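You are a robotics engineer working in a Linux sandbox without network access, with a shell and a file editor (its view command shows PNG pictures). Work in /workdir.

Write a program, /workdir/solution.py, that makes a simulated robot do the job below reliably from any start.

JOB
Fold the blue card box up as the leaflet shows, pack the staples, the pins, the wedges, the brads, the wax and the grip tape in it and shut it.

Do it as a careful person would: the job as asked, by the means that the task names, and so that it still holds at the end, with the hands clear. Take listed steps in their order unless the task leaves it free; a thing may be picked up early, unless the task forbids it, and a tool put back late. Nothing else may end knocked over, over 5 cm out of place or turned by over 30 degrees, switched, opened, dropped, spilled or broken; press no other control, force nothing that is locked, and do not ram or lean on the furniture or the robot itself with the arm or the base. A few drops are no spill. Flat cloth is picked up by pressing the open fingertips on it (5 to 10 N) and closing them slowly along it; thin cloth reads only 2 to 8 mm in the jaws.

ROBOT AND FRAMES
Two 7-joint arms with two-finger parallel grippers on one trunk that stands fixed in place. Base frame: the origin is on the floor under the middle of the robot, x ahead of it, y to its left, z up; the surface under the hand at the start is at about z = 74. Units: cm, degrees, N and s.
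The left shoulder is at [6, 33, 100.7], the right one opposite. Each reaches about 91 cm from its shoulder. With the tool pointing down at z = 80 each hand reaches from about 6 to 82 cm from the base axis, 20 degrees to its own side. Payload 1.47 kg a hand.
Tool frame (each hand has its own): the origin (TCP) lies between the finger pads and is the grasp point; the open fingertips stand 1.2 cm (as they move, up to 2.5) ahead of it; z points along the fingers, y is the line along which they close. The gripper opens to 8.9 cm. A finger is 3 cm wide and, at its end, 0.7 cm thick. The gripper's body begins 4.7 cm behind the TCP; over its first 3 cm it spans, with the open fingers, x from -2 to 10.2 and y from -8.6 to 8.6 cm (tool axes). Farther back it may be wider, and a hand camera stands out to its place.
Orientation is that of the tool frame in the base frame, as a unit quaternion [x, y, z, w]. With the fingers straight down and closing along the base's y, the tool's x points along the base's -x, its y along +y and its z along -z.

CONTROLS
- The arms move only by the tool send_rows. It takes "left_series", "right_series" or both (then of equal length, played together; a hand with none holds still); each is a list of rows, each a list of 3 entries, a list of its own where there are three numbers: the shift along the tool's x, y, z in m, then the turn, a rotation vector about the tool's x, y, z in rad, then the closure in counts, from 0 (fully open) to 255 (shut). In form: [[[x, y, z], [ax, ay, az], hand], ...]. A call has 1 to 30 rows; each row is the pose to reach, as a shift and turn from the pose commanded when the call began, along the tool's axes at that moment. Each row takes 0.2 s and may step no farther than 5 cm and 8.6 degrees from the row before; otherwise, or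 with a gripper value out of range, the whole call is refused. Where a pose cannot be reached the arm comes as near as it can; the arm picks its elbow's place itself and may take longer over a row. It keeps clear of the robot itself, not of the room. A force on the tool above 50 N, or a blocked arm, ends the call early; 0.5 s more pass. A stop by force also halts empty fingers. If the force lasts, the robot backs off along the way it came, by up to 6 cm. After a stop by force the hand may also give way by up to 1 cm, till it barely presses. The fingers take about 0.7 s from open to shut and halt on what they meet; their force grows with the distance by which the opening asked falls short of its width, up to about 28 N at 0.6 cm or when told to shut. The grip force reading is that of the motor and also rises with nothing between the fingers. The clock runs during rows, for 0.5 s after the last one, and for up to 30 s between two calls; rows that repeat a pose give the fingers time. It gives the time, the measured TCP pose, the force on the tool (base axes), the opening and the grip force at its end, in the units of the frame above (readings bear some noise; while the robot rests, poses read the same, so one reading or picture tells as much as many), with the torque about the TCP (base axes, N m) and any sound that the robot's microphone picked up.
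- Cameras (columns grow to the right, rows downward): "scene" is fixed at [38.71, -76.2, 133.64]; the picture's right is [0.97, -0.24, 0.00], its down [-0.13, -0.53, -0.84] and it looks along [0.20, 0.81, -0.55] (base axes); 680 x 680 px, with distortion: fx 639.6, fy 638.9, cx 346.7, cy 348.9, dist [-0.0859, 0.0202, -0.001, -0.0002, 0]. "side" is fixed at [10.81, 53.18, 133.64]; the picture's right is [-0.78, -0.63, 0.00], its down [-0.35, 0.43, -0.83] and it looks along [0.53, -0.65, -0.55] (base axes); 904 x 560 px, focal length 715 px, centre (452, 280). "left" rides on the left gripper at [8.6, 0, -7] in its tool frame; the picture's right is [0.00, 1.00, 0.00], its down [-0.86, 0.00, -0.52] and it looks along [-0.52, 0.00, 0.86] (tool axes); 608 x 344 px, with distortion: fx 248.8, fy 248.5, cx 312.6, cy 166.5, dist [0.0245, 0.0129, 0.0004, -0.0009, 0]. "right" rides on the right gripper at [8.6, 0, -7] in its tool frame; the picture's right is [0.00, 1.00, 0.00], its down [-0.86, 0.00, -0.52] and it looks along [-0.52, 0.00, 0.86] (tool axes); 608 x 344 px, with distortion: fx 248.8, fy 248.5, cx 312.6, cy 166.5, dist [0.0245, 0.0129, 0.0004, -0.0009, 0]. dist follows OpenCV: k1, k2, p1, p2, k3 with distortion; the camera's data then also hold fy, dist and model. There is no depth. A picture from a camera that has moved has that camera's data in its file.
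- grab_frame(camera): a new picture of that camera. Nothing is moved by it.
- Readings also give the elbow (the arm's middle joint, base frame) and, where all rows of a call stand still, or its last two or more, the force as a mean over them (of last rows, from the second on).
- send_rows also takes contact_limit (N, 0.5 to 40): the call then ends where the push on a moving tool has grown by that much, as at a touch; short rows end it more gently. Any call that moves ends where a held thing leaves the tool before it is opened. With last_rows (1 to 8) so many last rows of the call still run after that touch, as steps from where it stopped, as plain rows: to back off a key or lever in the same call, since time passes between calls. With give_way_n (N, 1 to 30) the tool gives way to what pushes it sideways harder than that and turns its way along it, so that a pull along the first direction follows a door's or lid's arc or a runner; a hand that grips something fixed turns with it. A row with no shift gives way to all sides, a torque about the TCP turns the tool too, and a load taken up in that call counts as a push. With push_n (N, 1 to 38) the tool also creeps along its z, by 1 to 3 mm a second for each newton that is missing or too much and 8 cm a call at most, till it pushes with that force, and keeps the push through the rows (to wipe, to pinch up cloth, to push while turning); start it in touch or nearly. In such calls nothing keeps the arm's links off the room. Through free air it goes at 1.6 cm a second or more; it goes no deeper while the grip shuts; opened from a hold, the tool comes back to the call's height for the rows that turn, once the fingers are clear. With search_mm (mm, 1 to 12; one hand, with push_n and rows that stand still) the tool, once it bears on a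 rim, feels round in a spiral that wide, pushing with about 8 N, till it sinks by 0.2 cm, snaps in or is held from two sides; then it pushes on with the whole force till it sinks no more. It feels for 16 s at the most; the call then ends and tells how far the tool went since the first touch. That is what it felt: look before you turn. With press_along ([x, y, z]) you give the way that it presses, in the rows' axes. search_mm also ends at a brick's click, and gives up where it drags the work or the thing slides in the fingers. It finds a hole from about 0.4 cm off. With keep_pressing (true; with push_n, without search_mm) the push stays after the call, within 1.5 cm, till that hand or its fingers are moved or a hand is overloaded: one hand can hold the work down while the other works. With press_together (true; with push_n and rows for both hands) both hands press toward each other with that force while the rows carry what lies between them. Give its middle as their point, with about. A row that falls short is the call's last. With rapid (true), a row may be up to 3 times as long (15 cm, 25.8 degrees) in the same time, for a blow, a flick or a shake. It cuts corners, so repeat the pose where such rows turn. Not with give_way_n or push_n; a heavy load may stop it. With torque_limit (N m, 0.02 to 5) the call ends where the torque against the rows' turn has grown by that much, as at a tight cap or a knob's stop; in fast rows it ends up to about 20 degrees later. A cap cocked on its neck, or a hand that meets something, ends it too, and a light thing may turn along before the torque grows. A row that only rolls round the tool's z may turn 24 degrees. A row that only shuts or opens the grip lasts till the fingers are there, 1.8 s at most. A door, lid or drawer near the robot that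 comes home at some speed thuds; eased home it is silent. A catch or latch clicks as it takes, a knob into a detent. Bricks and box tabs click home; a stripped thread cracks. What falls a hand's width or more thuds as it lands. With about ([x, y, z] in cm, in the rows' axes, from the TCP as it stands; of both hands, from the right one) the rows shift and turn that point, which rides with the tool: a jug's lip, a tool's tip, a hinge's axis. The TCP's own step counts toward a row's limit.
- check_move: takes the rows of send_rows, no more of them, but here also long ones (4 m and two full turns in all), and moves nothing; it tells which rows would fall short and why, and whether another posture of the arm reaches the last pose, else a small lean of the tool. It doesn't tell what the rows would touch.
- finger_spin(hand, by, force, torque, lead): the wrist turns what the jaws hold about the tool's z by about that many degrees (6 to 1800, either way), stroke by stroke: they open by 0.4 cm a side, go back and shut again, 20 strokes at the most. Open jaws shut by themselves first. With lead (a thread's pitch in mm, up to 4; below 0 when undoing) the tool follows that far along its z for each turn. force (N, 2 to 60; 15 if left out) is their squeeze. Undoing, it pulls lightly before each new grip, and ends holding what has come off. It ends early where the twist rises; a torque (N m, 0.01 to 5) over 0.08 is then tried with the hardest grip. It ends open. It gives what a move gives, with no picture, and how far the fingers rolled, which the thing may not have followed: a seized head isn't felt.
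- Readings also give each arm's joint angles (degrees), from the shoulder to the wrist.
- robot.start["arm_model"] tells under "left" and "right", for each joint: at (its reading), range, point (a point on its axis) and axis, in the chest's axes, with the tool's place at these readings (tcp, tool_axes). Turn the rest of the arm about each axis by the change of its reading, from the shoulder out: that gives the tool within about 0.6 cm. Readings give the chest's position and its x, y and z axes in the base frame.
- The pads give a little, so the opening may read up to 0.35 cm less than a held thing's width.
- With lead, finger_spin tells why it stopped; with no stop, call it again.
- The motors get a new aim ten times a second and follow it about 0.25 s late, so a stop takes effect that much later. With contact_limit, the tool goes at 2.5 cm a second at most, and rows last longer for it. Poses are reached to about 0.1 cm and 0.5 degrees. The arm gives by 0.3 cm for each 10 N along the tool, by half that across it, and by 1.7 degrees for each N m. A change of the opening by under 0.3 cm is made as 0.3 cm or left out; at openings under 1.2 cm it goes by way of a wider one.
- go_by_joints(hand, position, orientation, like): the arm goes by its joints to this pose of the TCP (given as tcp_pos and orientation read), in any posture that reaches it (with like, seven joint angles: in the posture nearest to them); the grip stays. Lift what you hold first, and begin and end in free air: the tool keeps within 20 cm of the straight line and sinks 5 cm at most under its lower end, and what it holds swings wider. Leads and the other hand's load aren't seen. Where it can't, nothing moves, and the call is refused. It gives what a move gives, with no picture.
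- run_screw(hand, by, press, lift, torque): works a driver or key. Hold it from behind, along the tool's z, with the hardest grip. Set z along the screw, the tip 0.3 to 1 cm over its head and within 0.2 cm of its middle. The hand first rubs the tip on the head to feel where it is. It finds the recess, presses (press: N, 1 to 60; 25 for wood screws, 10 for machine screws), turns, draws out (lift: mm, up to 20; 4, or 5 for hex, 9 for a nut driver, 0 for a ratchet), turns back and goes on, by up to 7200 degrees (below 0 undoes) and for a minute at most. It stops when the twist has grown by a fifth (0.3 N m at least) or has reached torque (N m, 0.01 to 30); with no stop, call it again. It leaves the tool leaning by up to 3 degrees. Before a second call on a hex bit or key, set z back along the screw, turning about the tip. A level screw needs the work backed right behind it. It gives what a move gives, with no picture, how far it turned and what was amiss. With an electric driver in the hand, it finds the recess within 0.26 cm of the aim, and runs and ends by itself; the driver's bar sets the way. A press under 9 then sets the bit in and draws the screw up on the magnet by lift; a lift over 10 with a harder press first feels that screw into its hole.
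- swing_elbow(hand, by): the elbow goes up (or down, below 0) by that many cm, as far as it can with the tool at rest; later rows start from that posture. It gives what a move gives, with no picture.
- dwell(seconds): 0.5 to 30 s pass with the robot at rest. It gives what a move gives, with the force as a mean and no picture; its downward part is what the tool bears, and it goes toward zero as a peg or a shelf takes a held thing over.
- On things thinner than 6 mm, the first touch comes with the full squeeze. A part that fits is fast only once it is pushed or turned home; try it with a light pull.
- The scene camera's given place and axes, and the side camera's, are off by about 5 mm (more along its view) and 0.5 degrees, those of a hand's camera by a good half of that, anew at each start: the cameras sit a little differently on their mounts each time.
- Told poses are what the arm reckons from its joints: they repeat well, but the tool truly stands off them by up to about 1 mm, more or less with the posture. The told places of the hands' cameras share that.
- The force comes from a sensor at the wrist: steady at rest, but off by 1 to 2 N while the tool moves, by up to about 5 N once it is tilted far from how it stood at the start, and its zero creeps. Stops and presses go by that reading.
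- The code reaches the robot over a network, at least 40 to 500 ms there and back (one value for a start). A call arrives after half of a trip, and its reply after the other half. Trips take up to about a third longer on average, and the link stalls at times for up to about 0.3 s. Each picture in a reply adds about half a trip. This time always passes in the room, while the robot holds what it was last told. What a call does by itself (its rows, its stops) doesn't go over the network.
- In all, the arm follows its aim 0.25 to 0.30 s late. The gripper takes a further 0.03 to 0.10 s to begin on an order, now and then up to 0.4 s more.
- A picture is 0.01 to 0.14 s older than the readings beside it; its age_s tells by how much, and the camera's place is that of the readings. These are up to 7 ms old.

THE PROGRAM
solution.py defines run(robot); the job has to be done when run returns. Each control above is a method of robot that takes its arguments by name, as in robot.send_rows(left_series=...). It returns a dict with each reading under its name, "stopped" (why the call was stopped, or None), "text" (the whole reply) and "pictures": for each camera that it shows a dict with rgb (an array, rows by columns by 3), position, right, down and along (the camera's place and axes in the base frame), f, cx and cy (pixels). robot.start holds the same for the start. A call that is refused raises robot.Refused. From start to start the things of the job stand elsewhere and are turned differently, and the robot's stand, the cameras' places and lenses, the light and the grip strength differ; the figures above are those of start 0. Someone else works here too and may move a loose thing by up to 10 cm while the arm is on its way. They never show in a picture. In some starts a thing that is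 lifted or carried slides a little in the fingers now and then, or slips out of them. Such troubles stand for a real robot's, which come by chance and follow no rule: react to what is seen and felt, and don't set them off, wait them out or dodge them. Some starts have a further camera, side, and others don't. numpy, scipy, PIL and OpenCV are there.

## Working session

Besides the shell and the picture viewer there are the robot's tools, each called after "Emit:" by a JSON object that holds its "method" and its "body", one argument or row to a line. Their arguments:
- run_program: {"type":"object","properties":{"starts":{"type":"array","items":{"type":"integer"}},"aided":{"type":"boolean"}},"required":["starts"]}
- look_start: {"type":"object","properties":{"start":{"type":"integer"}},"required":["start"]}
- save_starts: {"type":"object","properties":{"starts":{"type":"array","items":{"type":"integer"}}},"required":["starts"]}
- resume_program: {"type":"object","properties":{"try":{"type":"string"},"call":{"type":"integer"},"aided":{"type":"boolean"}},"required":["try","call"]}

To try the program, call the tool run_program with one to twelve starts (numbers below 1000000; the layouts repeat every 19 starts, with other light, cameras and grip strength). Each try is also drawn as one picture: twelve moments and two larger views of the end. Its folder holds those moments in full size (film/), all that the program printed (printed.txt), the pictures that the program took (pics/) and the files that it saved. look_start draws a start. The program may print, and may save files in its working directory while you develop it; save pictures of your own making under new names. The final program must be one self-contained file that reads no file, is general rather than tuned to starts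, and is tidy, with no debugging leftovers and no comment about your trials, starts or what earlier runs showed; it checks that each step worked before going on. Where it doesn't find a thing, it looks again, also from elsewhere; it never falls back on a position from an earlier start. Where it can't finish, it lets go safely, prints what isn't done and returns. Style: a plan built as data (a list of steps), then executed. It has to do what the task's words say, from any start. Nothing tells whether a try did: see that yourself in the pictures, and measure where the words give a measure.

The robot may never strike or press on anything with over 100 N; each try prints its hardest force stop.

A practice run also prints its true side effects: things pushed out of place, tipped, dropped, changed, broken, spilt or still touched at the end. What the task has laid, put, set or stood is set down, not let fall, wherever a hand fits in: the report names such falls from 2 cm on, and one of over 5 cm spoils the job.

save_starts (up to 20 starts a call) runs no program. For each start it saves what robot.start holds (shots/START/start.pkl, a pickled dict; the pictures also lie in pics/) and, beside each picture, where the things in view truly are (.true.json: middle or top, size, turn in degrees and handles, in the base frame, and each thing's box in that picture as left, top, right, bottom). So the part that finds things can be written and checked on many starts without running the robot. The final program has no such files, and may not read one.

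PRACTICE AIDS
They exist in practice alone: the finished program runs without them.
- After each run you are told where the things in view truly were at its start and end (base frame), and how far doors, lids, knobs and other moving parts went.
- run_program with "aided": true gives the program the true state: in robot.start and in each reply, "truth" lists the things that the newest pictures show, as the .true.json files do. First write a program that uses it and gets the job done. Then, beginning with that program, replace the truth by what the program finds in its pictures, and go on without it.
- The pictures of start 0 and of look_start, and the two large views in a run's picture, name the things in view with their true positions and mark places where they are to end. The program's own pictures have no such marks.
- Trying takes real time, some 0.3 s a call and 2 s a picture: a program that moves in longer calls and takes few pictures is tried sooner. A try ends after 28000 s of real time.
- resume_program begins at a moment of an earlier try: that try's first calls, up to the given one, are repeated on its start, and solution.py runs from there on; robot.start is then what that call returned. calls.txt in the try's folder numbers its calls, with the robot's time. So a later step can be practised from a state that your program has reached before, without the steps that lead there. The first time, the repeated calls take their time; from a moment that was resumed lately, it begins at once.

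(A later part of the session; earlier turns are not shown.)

View /tmp/m.png

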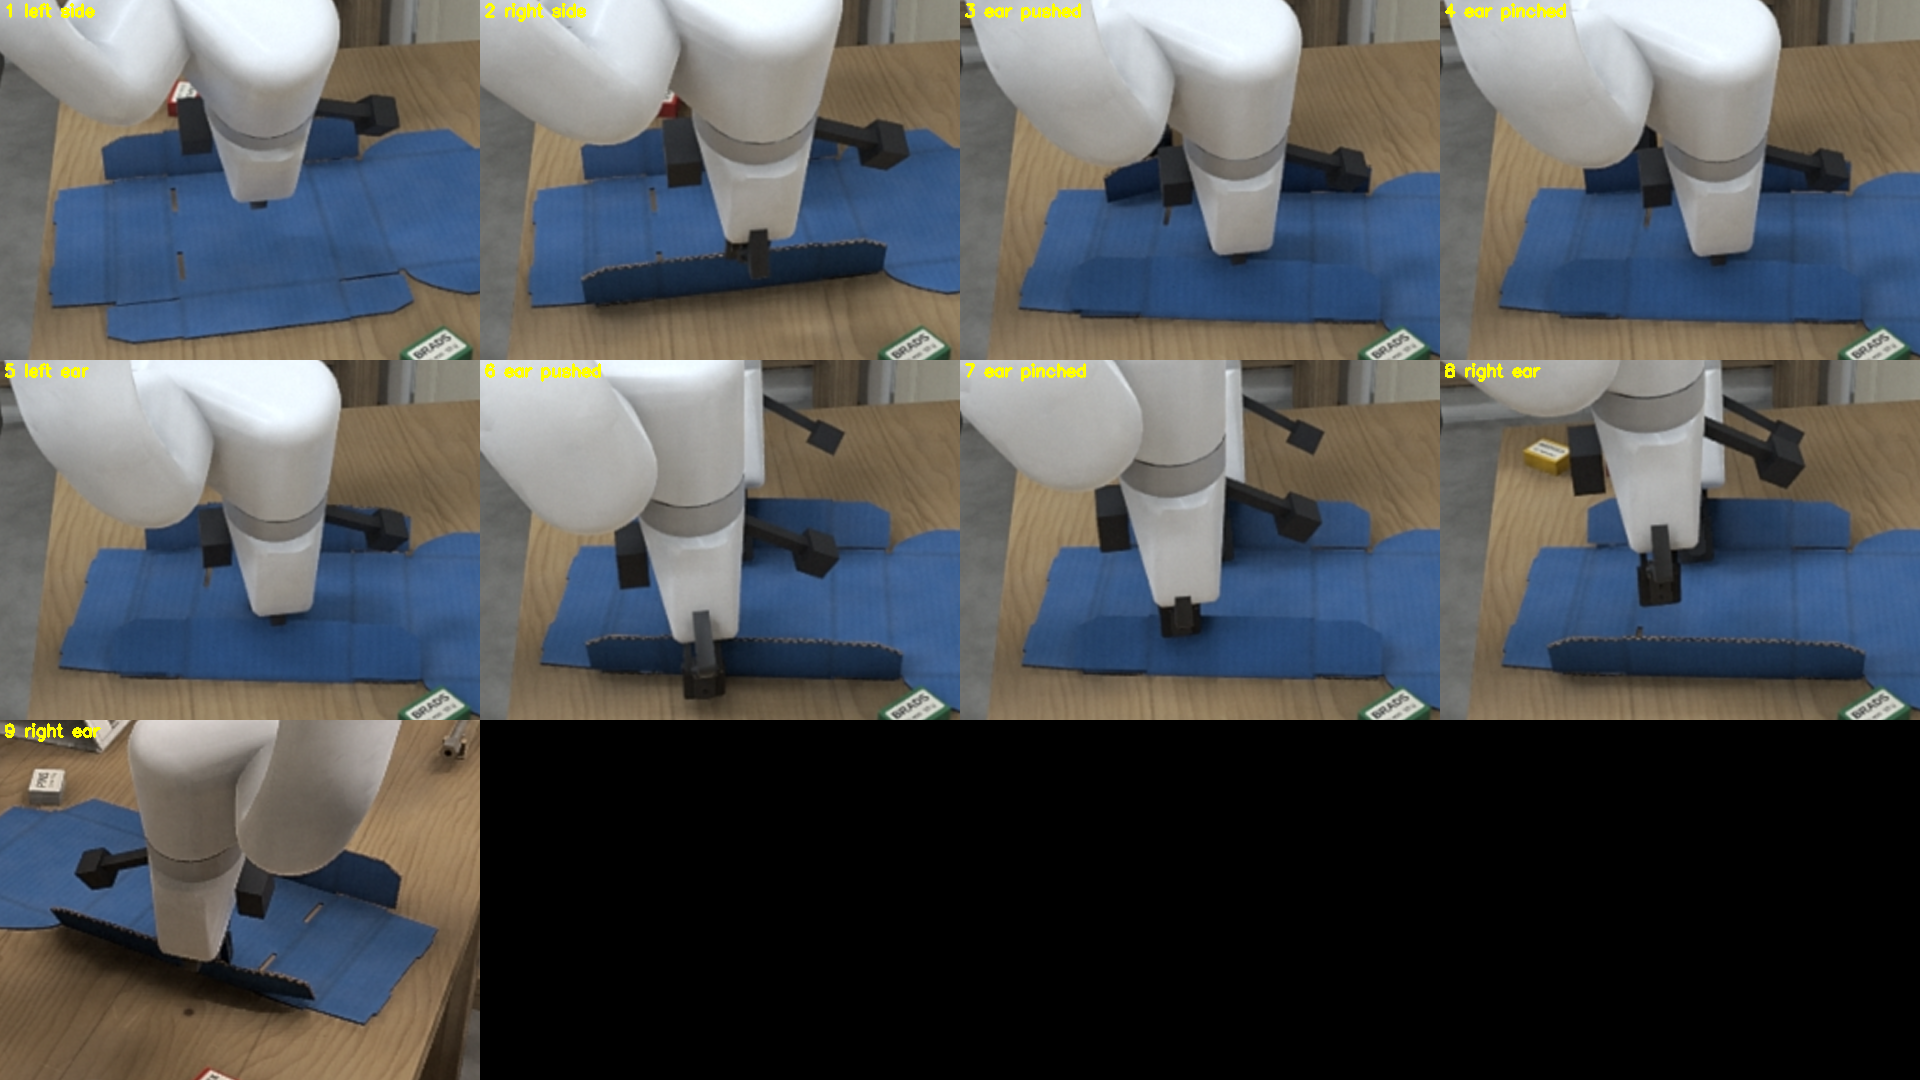

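```bash
cd /workdir; ls; ls dev; cat dev/mk; cat dev/lib0.py; cat dev/lab.py; cat dev/prim.py; cat dev/e9.py
```

```text
dev
pics
runs
shots
solution.py
start0
e1.py
e2.py
e3.py
e4.py
e5.py
e6.py
e7.py
e8.py
e9.py
kin.py
lab.py
lib0.py
mk
prim.py
sheet.py
vis0.py
cat /workdir/dev/{lib0,kin,vis0,lab,prim}.py /workdir/dev/$1 > /workdir/solution.py
import numpy as np, cv2, math, pickle, time
from scipy.spatial.transform import Rotation as Rot, Slerp

def unit(v):
    v=np.asarray(v,float); return v/np.linalg.norm(v)
def rot(axis,deg):
    return Rot.from_rotvec(unit(axis)*math.radians(deg)).as_matrix()
X,Y,Z=np.eye(3)
DOWN=np.diag([-1.,1.,-1.])
def frame(z,y):
    z=unit(z); y=np.asarray(y,float); y=unit(y-z*(y@z))
    return np.column_stack([np.cross(y,z),y,z])

class Rig:
    def __init__(s,robot):
        s.robot=robot; s.last=robot.start; s.cmd={}; s.grip={'left':0,'right':0}
        for h in('left','right'):
            s.cmd[h]=s.pose(h)
        s.n=0
    def pose(s,h):
        return np.array(s.last[h+'_tcp_pos'],float),Rot.from_quat(s.last[h+'_orientation']).as_matrix()
    def force(s,h): return np.array(s.last[h+'_contact_force'])
    def play(s,paths,**kw):
        """paths: hand -> list of (p,R,grip), all the same length"""
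        n=len(next(iter(paths.values())))
        for k in range(0,n,30):
            args={}
            for h,path in paths.items():
                p0,R0=s.cmd[h]
                args[h+'_series']=[[ (R0.T@(p-p0)/100).tolist(), Rot.from_matrix(R0.T@R).as_rotvec().tolist(), int(round(g))] for p,R,g in path[k:k+30]]
            s.last=s.robot.send_rows(**args,**kw); s.n+=1
            for h,path in paths.items():
                p,R,g=path[k:k+30][-1]
                s.cmd[h]=(p,R); s.grip[h]=g
            if s.last['stopped']:
                for h in paths: s.cmd[h]=s.pose(h)
                break
        return s.last
    def move(s,step=3.0,turn=7.0,hold=0,kw={},**goals):
        n=1
        for h,g in goals.items():
            p0,R0=s.cmd[h]
            n=max(n,int(np.ceil(np.linalg.norm(np.array(g[0])-p0)/step)),int(np.ceil(np.degrees(Rot.from_matrix(R0.T@g[1]).magnitude())/turn)))
        paths={}
        for h,g in goals.items():
            p0,R0=s.cmd[h]; v=Rot.from_matrix(R0.T@g[1]).as_rotvec(); gr=g[2] if len(g)>2 else s.grip[h]
            paths[h]=[(p0+(np.array(g[0])-p0)*t,R0@Rot.from_rotvec(v*t).as_matrix(),gr) for t in list(np.arange(1,n+1)/n)+[1]*hold]
        return s.play(paths,**kw)
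    def snap(s,cam,name):
        r=s.robot.grab_frame(camera=cam); p=r['pictures'][cam]
        pickle.dump(p,open(f'{name}.pkl','wb'))
        cv2.imwrite(f'{name}.png',p['rgb'][:,:,::-1])
        return r
CAM_P=np.array([8.6,0,-7.]); CAM_R=np.column_stack([[0,1,0],unit([-.8556,0,-.5176]),unit([-.5176,0,.8556])])
def cam_pose(pos,along,right):
    a=unit(along); r=np.asarray(right,float); r=unit(r-a*(r@a)); C=np.column_stack([r,np.cross(a,r),a])
    R=C@CAM_R.T
    return np.array(pos)-R@CAM_P,R
def gbj(g,hand,p,R,like=None):
    kw={} if like is None else {'like':list(map(float,like))}
    r=g.robot.go_by_joints(hand=hand,position=list(map(float,p)),orientation=Rot.from_matrix(R).as_quat().tolist(),**kw); g.last=r; g.cmd[hand]=(np.array(p,float),R); return r
def tiplen(w): return 1.2-4.204+math.sqrt(5.5**2-(w/2-0.9)**2)
def counts(w): return int(round(np.interp(w,[0,0.6,1.2,1.87,2.6,3.69,4.68,5.8,6.81,7.88,8.89],[255,238,220,200,180,150,120,90,60,30,0])))
def truth(g,cams=('scene',),tag='',show=None):
    T={}
    for c in cams:
        r=g.robot.grab_frame(camera=c)
        for t in r['truth']: T[t['name'].replace('blue card box ','')]=t
    print(tag,'t=%.0f'%g.last['time'],{n:t['now'] for n,t in T.items() if 'now' in t and (abs(t['now'])>0.5)},[T[n][k] for n in ['blue card box'] if n in T for k in('centre','yaw','tilt')])
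    return T
def rep(g,h,tag=''):
    r=g.last; print('  ',tag,h,r[h+'_tcp_pos'],'F',r[h+'_contact_force'],'w',r[h+'_gripper_width'],r['stopped'] or '',[ (k,v) for k,v in r.items() if 'reach' in k or 'sound' in k or 'hear' in k])
np.set_printoptions(suppress=True,precision=2,linewidth=200)
class Lab(Rig):
    def box(s,c,yaw): s.c=np.array(c,float); s.Rb=rot(Z,yaw); s.off={'left':np.zeros(3),'right':np.zeros(3)}
    def P(s,h,pos,R=DOWN,w=0,side=0,x=0):
        """pose with the pad's inner tip edge of finger `side` (0: middle) at pos (box frame)"""
        R=s.Rb@R; s.off[h]=np.array([x,side*w/2,tiplen(w)])
        return (s.c+s.Rb@np.array(pos,float)-R@s.off[h],R,counts(w))
    def go(s,step=3.0,turn=7.0,hold=0,kw={},**goals):
        return s.move(step,turn,hold,kw,**{h:s.P(h,*a) for h,a in goals.items()})
    def rp(s,h,tag=''):
        p,R=s.pose(h); t=s.Rb.T@(p+R@s.off[h]-s.c); p,R=s.cmd[h]; tc=s.Rb.T@(p+R@s.off[h]-s.c)
        ex=[(k,v) for k,v in s.last.items() if 'reach' in k or 'sound' in k or 'hear' in k or 'micro' in k]
        print(tag,h[0],'tip',t.round(2),'cmd',tc.round(2),'F',(s.Rb.T@s.last.get(h+'_mean force',s.force(h))).round(1),'w',s.last[h+'_gripper_width'],(s.last['stopped'] or '')[:60],ex or '')
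import glob, os
HAND={1:'left',-1:'right'}
class Lab2(Lab):
    """keeps commanded state across resume"""
    def __init__(s,robot,frm=None):
        Lab.__init__(s,robot); s.log={}; s.off={'left':np.zeros(3),'right':np.zeros(3)}; s.k=0
        if frm:
            L=pickle.load(open(f'/workdir/runs/{frm}/state.pkl','rb'))
            t=min(L,key=lambda t:abs(t-robot.start['time'])); print('resumed',t,robot.start['time'])
            s.cmd,s.grip,s.c,s.Rb,s.off=L[t]; s.log={k:v for k,v in L.items() if k<=t}
    def save(s):
        s.log[s.last['time']]=(dict(s.cmd),dict(s.grip),s.c,s.Rb,dict(s.off)); pickle.dump(s.log,open('state.pkl','wb'))
    def play(s,paths,**kw):
        r=Lab.play(s,paths,**kw)
        ex=[(k,v) for k,v in r.items() if 'out of reach' in k or 'sound' in k or 'hear' in k or 'micro' in k]
        if ex or r['stopped']: print('   !!',r['time'],ex,r['stopped'])
        for h in paths:
            if any(k.startswith(h+' hand out of') for k in r): s.cmd[h]=s.pose(h)
        s.save(); return r
    def seq(s,step=1.0,turn=6.0,hold=0,kw={},**keys):
        """keys: hand -> list of (pos,R,w,side[,x]) in the box frame; the finger point is interpolated"""
        paths={}
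        for h,ks in keys.items():
            path=[]; p0,R0=s.cmd[h]; w0=float(np.interp(-s.grip[h],[-255,-238,-220,-200,-180,-150,-120,-90,-60,-30,0],[0,0.6,1.2,1.87,2.6,3.69,4.68,5.8,6.81,7.88,8.89]))
            for k in ks:
                pos,R,w,side=k[:4]; x=k[4] if len(k)>4 else 0
                a=s.Rb.T@(p0+R0@[x,side*w0/2,tiplen(w0)]-s.c); Ra=s.Rb.T@R0; rv=Rot.from_matrix(Ra.T@R).as_rotvec()
                p1=s.P(h,pos,R,w,side,x)[0]
                n=max(1,int(np.ceil(max(np.linalg.norm(np.array(pos)-a),np.linalg.norm(p1-p0))/step)),int(np.ceil(np.degrees(np.linalg.norm(rv))/turn)))
                for t in np.arange(1,n+1)/n:
                    path.append(s.P(h,a+(np.array(pos)-a)*t,Ra@Rot.from_rotvec(rv*t).as_matrix(),w0+(w-w0)*t,side,x))
                p0,R0=path[-1][:2]; w0=w
            paths[h]=path
        n=max(map(len,paths.values()))+hold
        return s.play({h:p+[p[-1]]*(n-len(p)) for h,p in paths.items()},**kw)
    def jump(s,h,pos,R,like,w=0,side=0):
        p,R,_=s.P(h,pos,R,w,side); gbj(s,h,p,R,like); s.save()
    def look(s,tag='',cams=('scene',),rebox=False):
        T={}
        for c in cams:
            r=s.robot.grab_frame(camera=c); s.k+=1
            im=r['pictures'][c]; P=s.c+[0,0,4]
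            uv=project(im,P[None])[0]; sc=im['f']/np.linalg.norm(P-im['position'])*21
            if c in('left','right'): out=cv2.resize(im['rgb'][:,:,::-1],(480,272)); out=np.vstack([out,np.zeros((88,480,3),np.uint8)])
            else:
                M=np.array([[240/sc,0,240-uv[0]*240/sc],[0,240/sc,190-uv[1]*240/sc]]); out=cv2.warpAffine(im['rgb'][:,:,::-1],M,(480,360),flags=cv2.INTER_CUBIC)
            cv2.putText(out,f'{s.k} {tag}',(4,16),0,0.55,(0,255,255),2); cv2.imwrite('v%03d.png'%s.k,out)
            for t in r.get('truth',[]): T[t['name'].replace('blue card box ','')]=t
        b=T.get('blue card box'); d=''
        if b:
            d=(s.Rb.T@(np.array(b['centre'])-s.c))[:2].round(1),round(b['yaw']+90-math.degrees(math.atan2(s.Rb[1,0],s.Rb[0,0]))),b['tilt']
            if rebox: s.c=np.array(b['centre'][:2]+[74.0]); s.Rb=rot(Z,b['yaw']+90)
        sh=lambda n:''.join(w[0] for w in n.split())
        print(f'[{s.k}] {tag} t={s.last["time"]:.0f}',' '.join(f'{sh(n)}={t["now"]:.0f}' for n,t in sorted(T.items()) if 'now' in t and abs(t['now'])>0.5),d)
        return T
FAR=rot(Z,180)@DOWN
def lean(R,du=0,dv=0):
    """top of the hand leans toward +u / +v by these degrees"""
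    return rot(Y,du)@rot(X,-dv)@R
def fold_side(g,s,wait=15):
    h,o=HAND[s],HAND[-s]; f=s   # FAR: tool y = -v ; outer finger is side -s
    f=-s; W=5.0
    T=lean(FAR,dv=6*s); H=lean(FAR,dv=-40*s); T2=lean(FAR,dv=30*s)
    g.seq(step=3,**{h:[([0,14.3*s,8],T,W,f),([0,14.3*s,1.2],T,W,f)],o:[([0,-1*s,8],H,0,0),([0,0.5*s,1.5],H,0,0)]})
    g.seq(step=0.3,hold=1,**{o:[([0,0.5*s,-0.6],H,0,0)],h:[([0,14.3*s,-0.1],T,W,f)]}); g.rp(o)
    g.seq(step=0.3,hold=2,**{h:[([0,12.6*s,-0.1],T,W,f)]}); g.rp(h)
    def arc(a,r): a=math.radians(a); return ([0,s*(8.65+r*math.cos(a)),0.05+r*math.sin(a)],T,W,f)
    g.seq(hold=1,**{h:[arc(a,3.95) for a in np.linspace(0,45,10)]}); g.rp(h)
    def face(a,r=3.5): a=math.radians(a); return ([0,s*(8.65+r*math.cos(a)+0.15*math.sin(a)),0.15+r*math.sin(a)-0.15*math.cos(a)],T2,W,f)
    g.seq(step=0.6,**{h:[arc(40,5.0),arc(25,5.5),([0,14.0*s,0.45],T2,W,f),([0,12.6*s,0.7],T2,W,f),([0,11.3*s,1.6],T2,W,f)]+[face(a) for a in (50,60,70,80,90,100,110,120,130,135)]},hold=2); g.rp(h)
    g.robot.dwell(seconds=wait)
    g.seq(step=1,**{h:[face(a) for a in (120,100,80,60)]+[([0,13*s,4],T2,W,f),([0,13*s,8],T2,W,f)]})
    g.seq(step=1,**{o:[([0,0.5*s,2],H,0,0),([0,-2*s,8],H,0,0)]})
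def fold_ear(g,s,e,gap,wait=1):
    """e=-1 front, +1 back"""
    h=HAND[s]; f=s; W=8.89; T=lean(FAR,dv=10*s); w=2.6
    def at(u,v,w=w,W=W): return ([e*u,s*v,w],T,W,f)
    g.seq(step=3,**{h:[at(10.5,12.0,8),at(10.5,12.0)]})
    g.seq(step=0.7,hold=1,**{h:[at(10.5,9),at(10.3,7),at(9.3,5.5),at(8,5.0),at(6.5,5.0),at(5,5.0),at(3.5,5.2)]}); g.rp(h); g.look('ear pushed')
    g.seq(step=0.7,hold=3,**{h:[([e*3.2,s*9.2,w],T,4.0,-f),([e*3.2,s*9.2,w],T,gap,-f)]}); g.rp(h); g.look('ear pinched')
    g.robot.dwell(seconds=wait)
    g.seq(step=0.7,**{h:[([e*3.2,s*10.4,w],T,5.0,-f),([e*3.2,s*11.2,8],T,5.0,-f)]})
def hold_base(g,o,u,v,R,force=22):
    g.seq(step=3,**{o:[([u,v,8],R,0,0),([u,v,1.3],R,0,0)]})
    g.seq(step=0.3,hold=1,**{o:[([u,v,0.45-force/25],R,0,0)]}); g.rp(o)
def let_go(g,o,dv=0):
    p,R=g.cmd[o]; g.move(step=1,**{o:(p+[0,0,2],R)}); g.move(**{o:(p+[0,0,9]+g.Rb@[0,dv,0],R)})
def run(robot):
    g=Lab2(robot); g.box([43.65,0.25,74.0],2)
    g.jump('left',[0,16,18],FAR,[30,10,0,120,0,50,20]); g.jump('right',[0,-16,18],FAR,[30,10,0,120,0,50,20])
    fold_side(g,1); g.look('left side',rebox=True)
    fold_side(g,-1); g.look('right side',rebox=True)
    g.seq(step=3,left=[([0,16,10],FAR,0,0)])
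    hold_base(g,'right',1,-3,lean(FAR,dv=-25))
    fold_ear(g,1,-1,2.0); g.look('left ear')
    let_go(g,'right',-12)
    hold_base(g,'left',1,3,lean(FAR,dv=25))
    fold_ear(g,-1,-1,1.0); g.look('right ear',('scene','side'))
```

```bash
cd /workdir; cat dev/kin.py; cat dev/vis0.py; cat dev/sheet.py; ls runs; ls shots/0 shots/0/pics; cat shots/17/pics/*scene.true.json | head -150
```

```text
class Arm:
    """Kinematics of one arm in the base frame."""
    def __init__(s, start, hand):
        m = start['arm_model'][hand]
        chest, axes = np.array(start['chest position']), np.array(start['chest axes']).T
        s.at = np.radians(m['at']); s.range = np.radians(m['range'])
        s.point = chest + np.array(m['point']) @ axes.T
        s.axis = np.array([unit(axes @ a) for a in m['axis']])
        s.tcp = chest + axes @ m['tcp']
        s.tool = Rot.from_matrix(axes @ np.array(m['tool_axes']).T).as_matrix()
        s.K = np.array([np.cross(np.eye(3), a) for a in s.axis])
        s.K2 = s.K @ s.K
    def fk(s, q):
        d = q - s.at
        T = np.eye(3) + np.sin(d)[:, None, None] * s.K + (1 - np.cos(d))[:, None, None] * s.K2
        R, t = np.eye(3), np.zeros(3)
        pts, axs = np.empty((7, 3)), np.empty((7, 3))
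        for i in range(7):
            pts[i] = R @ s.point[i] + t; axs[i] = R @ s.axis[i]
            R = R @ T[i]; t = pts[i] - R @ s.point[i]
        return R @ s.tcp + t, R @ s.tool, pts, axs
    def ik(s, p, R, q, iters=40, margin=0.03):
        q = q.copy()
        for _ in range(iters):
            pc, Rc, pts, axs = s.fk(q)
            e = np.r_[p - pc, 30 * Rot.from_matrix(R @ Rc.T).as_rotvec()]
            err = np.linalg.norm(e)
            if err < 0.02: break
            J = np.vstack([np.cross(axs, pc - pts).T, 30 * axs.T])
            free = np.ones(7)
            for _ in range(2):
                Jf = J * free
                dq = Jf.T @ np.linalg.solve(Jf @ Jf.T + 2.0 * np.eye(6), e)
                hit = ((q + dq < s.range[:, 0] + margin) | (q + dq > s.range[:, 1] - margin)) & (free > 0)
                if not hit.any(): break
                free[hit] = 0
            q = np.clip(q + dq * min(1, 0.3 / (np.abs(dq).max() + 1e-9)), s.range[:, 0] + margin, s.range[:, 1] - margin)
        return q, err
def project(cam, P):
    d = np.asarray(P, float) - cam['position']
    z = d @ cam['along']
    x, y = d @ cam['right'] / z, d @ cam['down'] / z
    k1, k2, p1, p2, k3 = cam.get('dist', np.zeros(5))
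    r2 = x * x + y * y
    g = 1 + r2 * (k1 + r2 * (k2 + r2 * k3))
    xd = x * g + 2 * p1 * x * y + p2 * (r2 + 2 * x * x)
    yd = y * g + p1 * (r2 + 2 * y * y) + 2 * p2 * x * y
    uv = np.stack([cam['f'] * xd + cam['cx'], cam.get('fy', cam['f']) * yd + cam['cy']], -1)
    uv[(z <= 0.1) | (r2 > 3)] = -1000
    return uv
import sys,glob,cv2,numpy as np
d=sorted(glob.glob('/workdir/runs/*'))[-1] if len(sys.argv)<2 or sys.argv[1]=='-' else glob.glob(f'/workdir/runs/{sys.argv[1]}*')[0]
fs=sorted(glob.glob(d+'/v[0-9]*.png'))
if len(sys.argv)>2: fs=[d+'/v%03d.png'%int(a) for a in sys.argv[2:]]
ims=[cv2.imread(f) for f in fs][:16]; n=min(4,len(ims))
while len(ims)%n: ims.append(0*ims[0])
cv2.imwrite('/tmp/m.png',np.vstack([np.hstack(ims[i:i+n]) for i in range(0,len(ims),n)]))
002_start0
003_start17
004_start0
005_start17
006_start17
007_start17
008_start17
009_start17
010_start17
011_start17
012_start17
013_start17
014_start17
shots/0:
pics
start.pkl

shots/0/pics:
000_left.json
000_left.png
000_left.true.json
000_right.json
000_right.png
000_right.true.json
000_scene.json
000_scene.png
000_scene.true.json
000_side.json
000_side.png
000_side.true.json
{"time_s": 0.0, "things": [{"name": "blue card box", "centre": [43.6, 0.2, 74.1], "size": [17.3, 13.8, 0.3], "yaw": -88.0, "tilt": 0, "foot_top_z": [74.0, 74.3], "box": [264, 365, 371, 448]}, {"name": "staples", "centre": [39.2, 21.8, 74.9], "size": [4.6, 3.2, 1.8], "yaw": -104.0, "tilt": 0, "foot_top_z": [74.0, 75.8], "box": [267, 316, 289, 338]}, {"name": "blue card box inside", "top": [43.8, 0.2, 74.3], "size": [14.6, 10.1], "yaw": -88.0}, {"name": "pins", "centre": [71.4, -16.6, 74.9], "size": [4.6, 3.2, 1.8], "yaw": -67.0, "tilt": 0, "foot_top_z": [74.0, 75.8], "box": [514, 439, 558, 478]}, {"name": "wedges", "centre": [31.6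, 24.2, 74.9], "size": [4.6, 3.2, 1.8], "yaw": -45.0, "tilt": 0, "foot_top_z": [74.0, 75.8], "box": [220, 312, 251, 334]}, {"name": "brads", "centre": [56.2, -18.8, 74.9], "size": [4.6, 3.2, 1.8], "yaw": 31.0, "tilt": 0, "foot_top_z": [74.0, 75.8], "box": [405, 462, 450, 502]}, {"name": "wax", "centre": [47.7, -22.3, 74.9], "size": [4.0, 4.0, 1.8], "yaw": -1.0, "tilt": 0, "foot_top_z": [74.0, 75.8], "box": [348, 493, 382, 528]}, {"name": "grip tape", "centre": [46.8, 25.9, 74.9], "size": [4.0, 4.0, 1.8], "yaw": -151.0, "tilt": 0, "foot_top_z": [74.0, 75.8], "box": [308, 303, 329, 322]}, {"name": "blue card box left back ear", "centre": [52.5, 11.5, 74.1], "handles": [[54.6, 10.6, 74.1]], "moves": "turns", "axis": [0.03, -1.0, 0.0], "pivot": [49.8, 11.5, 74.1], "now": 0.0, "shut_open": [90.0, 0.0], "box": [343, 348, 381, 365]}, {"name": "blue card box left lid wing", "centre": [61.7, 10.8, 74.1], "handles": [[62.8, 12.2, 74.1]], "moves": "turns", "axis": [1.0, 0.03, 0.0], "pivot": [61.5, 9.0, 74.1], "now": 0.0, "shut_open": [90.0, 0.0], "box": [383, 345, 451, 363]}, {"name": "blue card box right side", "centre": [44.0, -10.9, 74.1], "moves": "turns", "axis": [-1.0, -0.03, 0.0], "pivot": [43.9, -8.5, 74.1], "now": 0.0, "shut_open": [90.0, 0.0], "box": [273, 435, 376, 472]}, {"name": "blue card box left side", "centre": [43.3, 11.3, 74.1], "moves": "turns", "axis": [1.0, 0.03, 0.0], "pivot": [43.3, 8.8, 74.1], "now": 0.0, "shut_open": [90.0, 0.0], "box": [264, 349, 348, 373]}, {"name": "blue card box right front ear", "centre": [34.5, -11.2, 74.1], "handles": [[32.2, -10.8, 74.1]], "moves": "turns", "axis": [-0.03, 1.0, 0.0], "pivot": [37.4, -11.1, 74.1], "now": -0.0, "shut_open": [90.0, 0.0], "box": [229, 447, 277, 474]}, {"name": "blue card box right back ear", "centre":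 [53.2, -10.6, 74.1], "handles": [[55.3, -10.1, 74.1]], "moves": "turns", "axis": [0.03, -1.0, 0.0], "pivot": [50.5, -10.7, 74.1], "now": 0.0, "shut_open": [90.0, 0.0], "box": [369, 432, 414, 459]}, {"name": "blue card box lid", "centre": [61.7, 0.8, 74.1], "moves": "turns", "axis": [0.03, -1.0, 0.0], "pivot": [55.3, 0.6, 74.1], "now": -0.0, "shut_open": [90.0, 0.0], "box": [380, 356, 490, 430]}, {"name": "blue card box back wall", "centre": [52.9, 0.5, 74.1], "moves": "turns", "axis": [0.03, -1.0, 0.0], "pivot": [50.5, 0.4, 74.1], "now": -0.0, "shut_open": [90.0, 0.0], "box": [349, 362, 405, 436]}]}
```

View /workdir/start0/pics/000_scene.png

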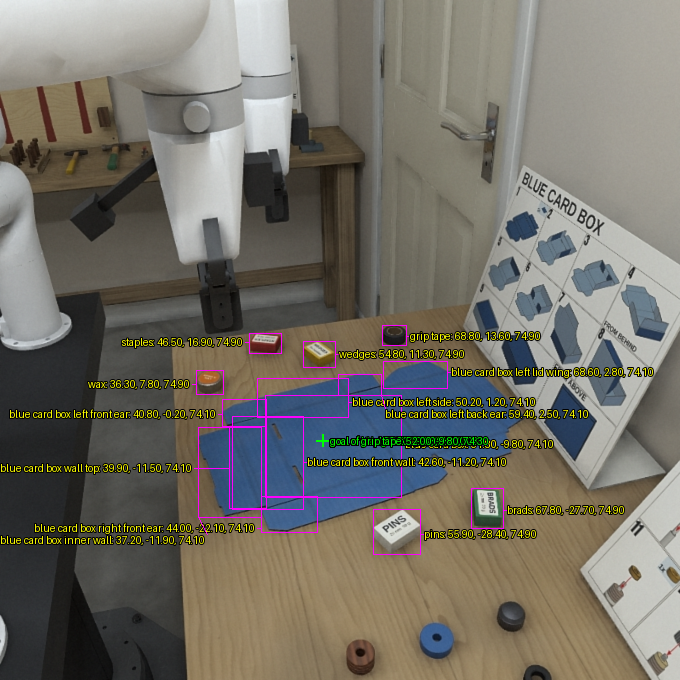

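```bash
cd /workdir; ls pics runs/002_start0 runs/002_start0/pics runs/003_start17 runs/013_start17 runs/014_start17; cat runs/014_start17/printed.txt | tail -40; cat runs/014_start17/calls.txt
```

```text
pics:

runs/002_start0:
blank0.pkl
blank0.png
blank1.pkl
blank1.png
blank2.pkl
blank2.png
blank3.pkl
blank3.png
blank4.pkl
blank4.png
blank5.pkl
blank5.png
blank6.pkl
blank6.png
blank7.pkl
blank7.png
blank8.pkl
blank8.png
blank9.pkl
blank9.png
calls.txt
film
film.png
leaf0.pkl
leaf0.png
leaf1.pkl
leaf1.png
leaf2.pkl
leaf2.png
pics
printed.txt
solution.py

runs/002_start0/pics:
000_left.json
000_left.png
000_right.json
000_right.png
000_scene.json
000_scene.png
000_side.json
000_side.png
003_left.json
003_left.png
006_left.json
006_left.png
008_left.json
008_left.png
010_left.json
010_left.png
013_left.json
013_left.png
015_left.json
015_left.png
017_left.json
017_left.png
020_left.json
020_left.png
022_left.json
022_left.png
024_left.json
024_left.png
028_left.json
028_left.png
030_left.json
030_left.png
033_left.json
033_left.png

runs/003_start17:
blank0.pkl
blank0.png
blank1.pkl
blank1.png
blank2.pkl
blank2.png
blank4.pkl
blank4.png
blank5.pkl
blank5.png
blank6.pkl
blank6.png
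blank8.pkl
blank8.png
blank9.pkl
blank9.png
calls.txt
film
film.png
pics
printed.txt
solution.py

runs/013_start17:
calls.txt
film
film.png
pics
printed.txt
solution.py

runs/014_start17:
calls.txt
film
film.png
pics
printed.txt
solution.py
state.pkl
v001.png
v002.png
v003.png
v004.png
v005.png
v006.png
v007.png
v008.png
v009.png
 r tip [0.08 0.47 0.51] cmd [-0.   0.5 -0.6] F [-7.2 -6.4 23.7] w 0.0  
 l tip [ 0.03 13.27  0.05] cmd [ 0.  12.6 -0.1] F [-0.7 11.4  5.2] w 5.19  
 l tip [ 0.03 12.2   2.94] cmd [-0.   11.44  2.84] F [-0.8 13.4  5.7] w 5.24  
 l tip [-0.04  6.32  2.91] cmd [0.   6.28 2.73] F [-1.4  3.4  1.3] w 5.04  
[1] left side t=49 ls=78 (array([ 0.1, -0.1]), 0, 0)
 l tip [ 0.06 -0.54  0.52] cmd [ 0.  -0.5 -0.6] F [-6.7  5.9 24.4] w 0.0  
 r tip [  0.06 -13.27   0.04] cmd [ -0.  -12.6  -0.1] F [  0.6 -11.    4.7] w 5.19  
 r tip [  0.06 -12.23   2.94] cmd [  0.   -11.44   2.84] F [ -0.  -12.5   4.8] w 5.24  
 r tip [ 0.01 -6.35  2.89] cmd [-0.   -6.28  2.73] F [-1.2 -3.2  1.9] w 5.04  
[2] right side t=90 ls=75 rs=78 (array([0., 0.]), 0, 0)
 r tip [ 1.3  -3.3   1.04] cmd [ 1.   -3.   -0.43] F [-9.5 -7.7 34.1] w 0.0  
 l tip [-3.8   5.42  2.54] cmd [-3.5  5.2  2.6] F [-5.   6.4  1.6] w 8.81  
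[3] ear pushed t=104 bw=1 fw=-3 lfe=22 ls=101 rbe=-1 rs=131 wt=1 (array([ 1.9, -4. ]), -12, 1)
 l tip [-3.25  9.17  2.58] cmd [-3.2  9.2  2.6] F [-0.5  1.  -0.2] w 2.0  
[4] ear pinched t=108 lfe=12 ls=92 rbe=-1 rs=131 wt=1 (array([ 2., -4.]), -12, 0)
[5] left ear t=112 lfe=10 ls=78 rbe=-1 rs=131 (array([ 2., -4.]), -12, 0)
 l tip [1.22 3.09 0.43] cmd [ 1.    3.   -0.43] F [-3.7  4.9 19. ] w 0.0  
 r tip [-3.48 -5.19  2.61] cmd [-3.5 -5.2  2.6] F [ 0.5 -0.2 -0.2] w 8.88  
[6] ear pushed t=127 iw=1 lbe=-1 lfe=10 ls=57 rs=79 (array([ 2.1, -3.5]), -12, 0)
 r tip [-3.16 -8.82  3.07] cmd [-3.2 -9.2  2.6] F [-2.4  3.2  7.6] w 1.48  
[7] ear pinched t=131 iw=1 lbe=-1 lfe=10 ls=56 rfe=-1 rs=132 (array([ 2.1, -3.5]), -12, 0)
[9] right ear t=135 lbe=-1 lfe=10 ls=56 rfe=-1 rs=79 (array([ 2.2, -3.6]), -12, 0)
1 4.1 s go_by_joints
2 8.2 s go_by_joints
3 10.9 s send_rows
4 13.4 s send_rows
5 15.7 s send_rows
6 18.6 s send_rows
7 25.3 s send_rows
8 27.4 s send_rows
9 43.0 s dwell
10 46.5 s send_rows
11 49.2 s send_rows
12 49.4 s grab_frame
13 52.0 s send_rows
14 54.5 s send_rows
15 56.8 s send_rows
16 59.7 s send_rows
17 66.4 s send_rows
18 68.5 s send_rows
19 84.2 s dwell
20 87.7 s send_rows
21 90.3 s send_rows
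22 90.5 s grab_frame
23 92.8 s send_rows
24 94.7 s send_rows
25 96.8 s send_rows
26 98.9 s send_rows
27 104.2 s send_rows
28 104.3 s grab_frame
29 107.8 s send_rows
30 107.9 s grab_frame
31 109.7 s dwell
32 112.4 s send_rows
33 112.5 s grab_frame
34 113.9 s send_rows
35 115.8 s send_rows
36 117.6 s send_rows
37 119.7 s send_rows
38 121.7 s send_rows
39 126.9 s send_rows
40 127.1 s grab_frame
41 130.7 s send_rows
42 130.9 s grab_frame
43 132.7 s dwell
44 135.3 s send_rows
45 135.5 s grab_frame
46 135.8 s grab_frame
```

```bash
cd /workdir; python3 -c "
import cv2,numpy as np
a=[cv2.resize(cv2.imread(f'runs/002_start0/leaf{i}.png'),None,fx=2,fy=2,interpolation=cv2.INTER_CUBIC) for i in range(2)]
cv2.imwrite('/tmp/m.png',np.vstack(a))"
```

```text
(no output)
```

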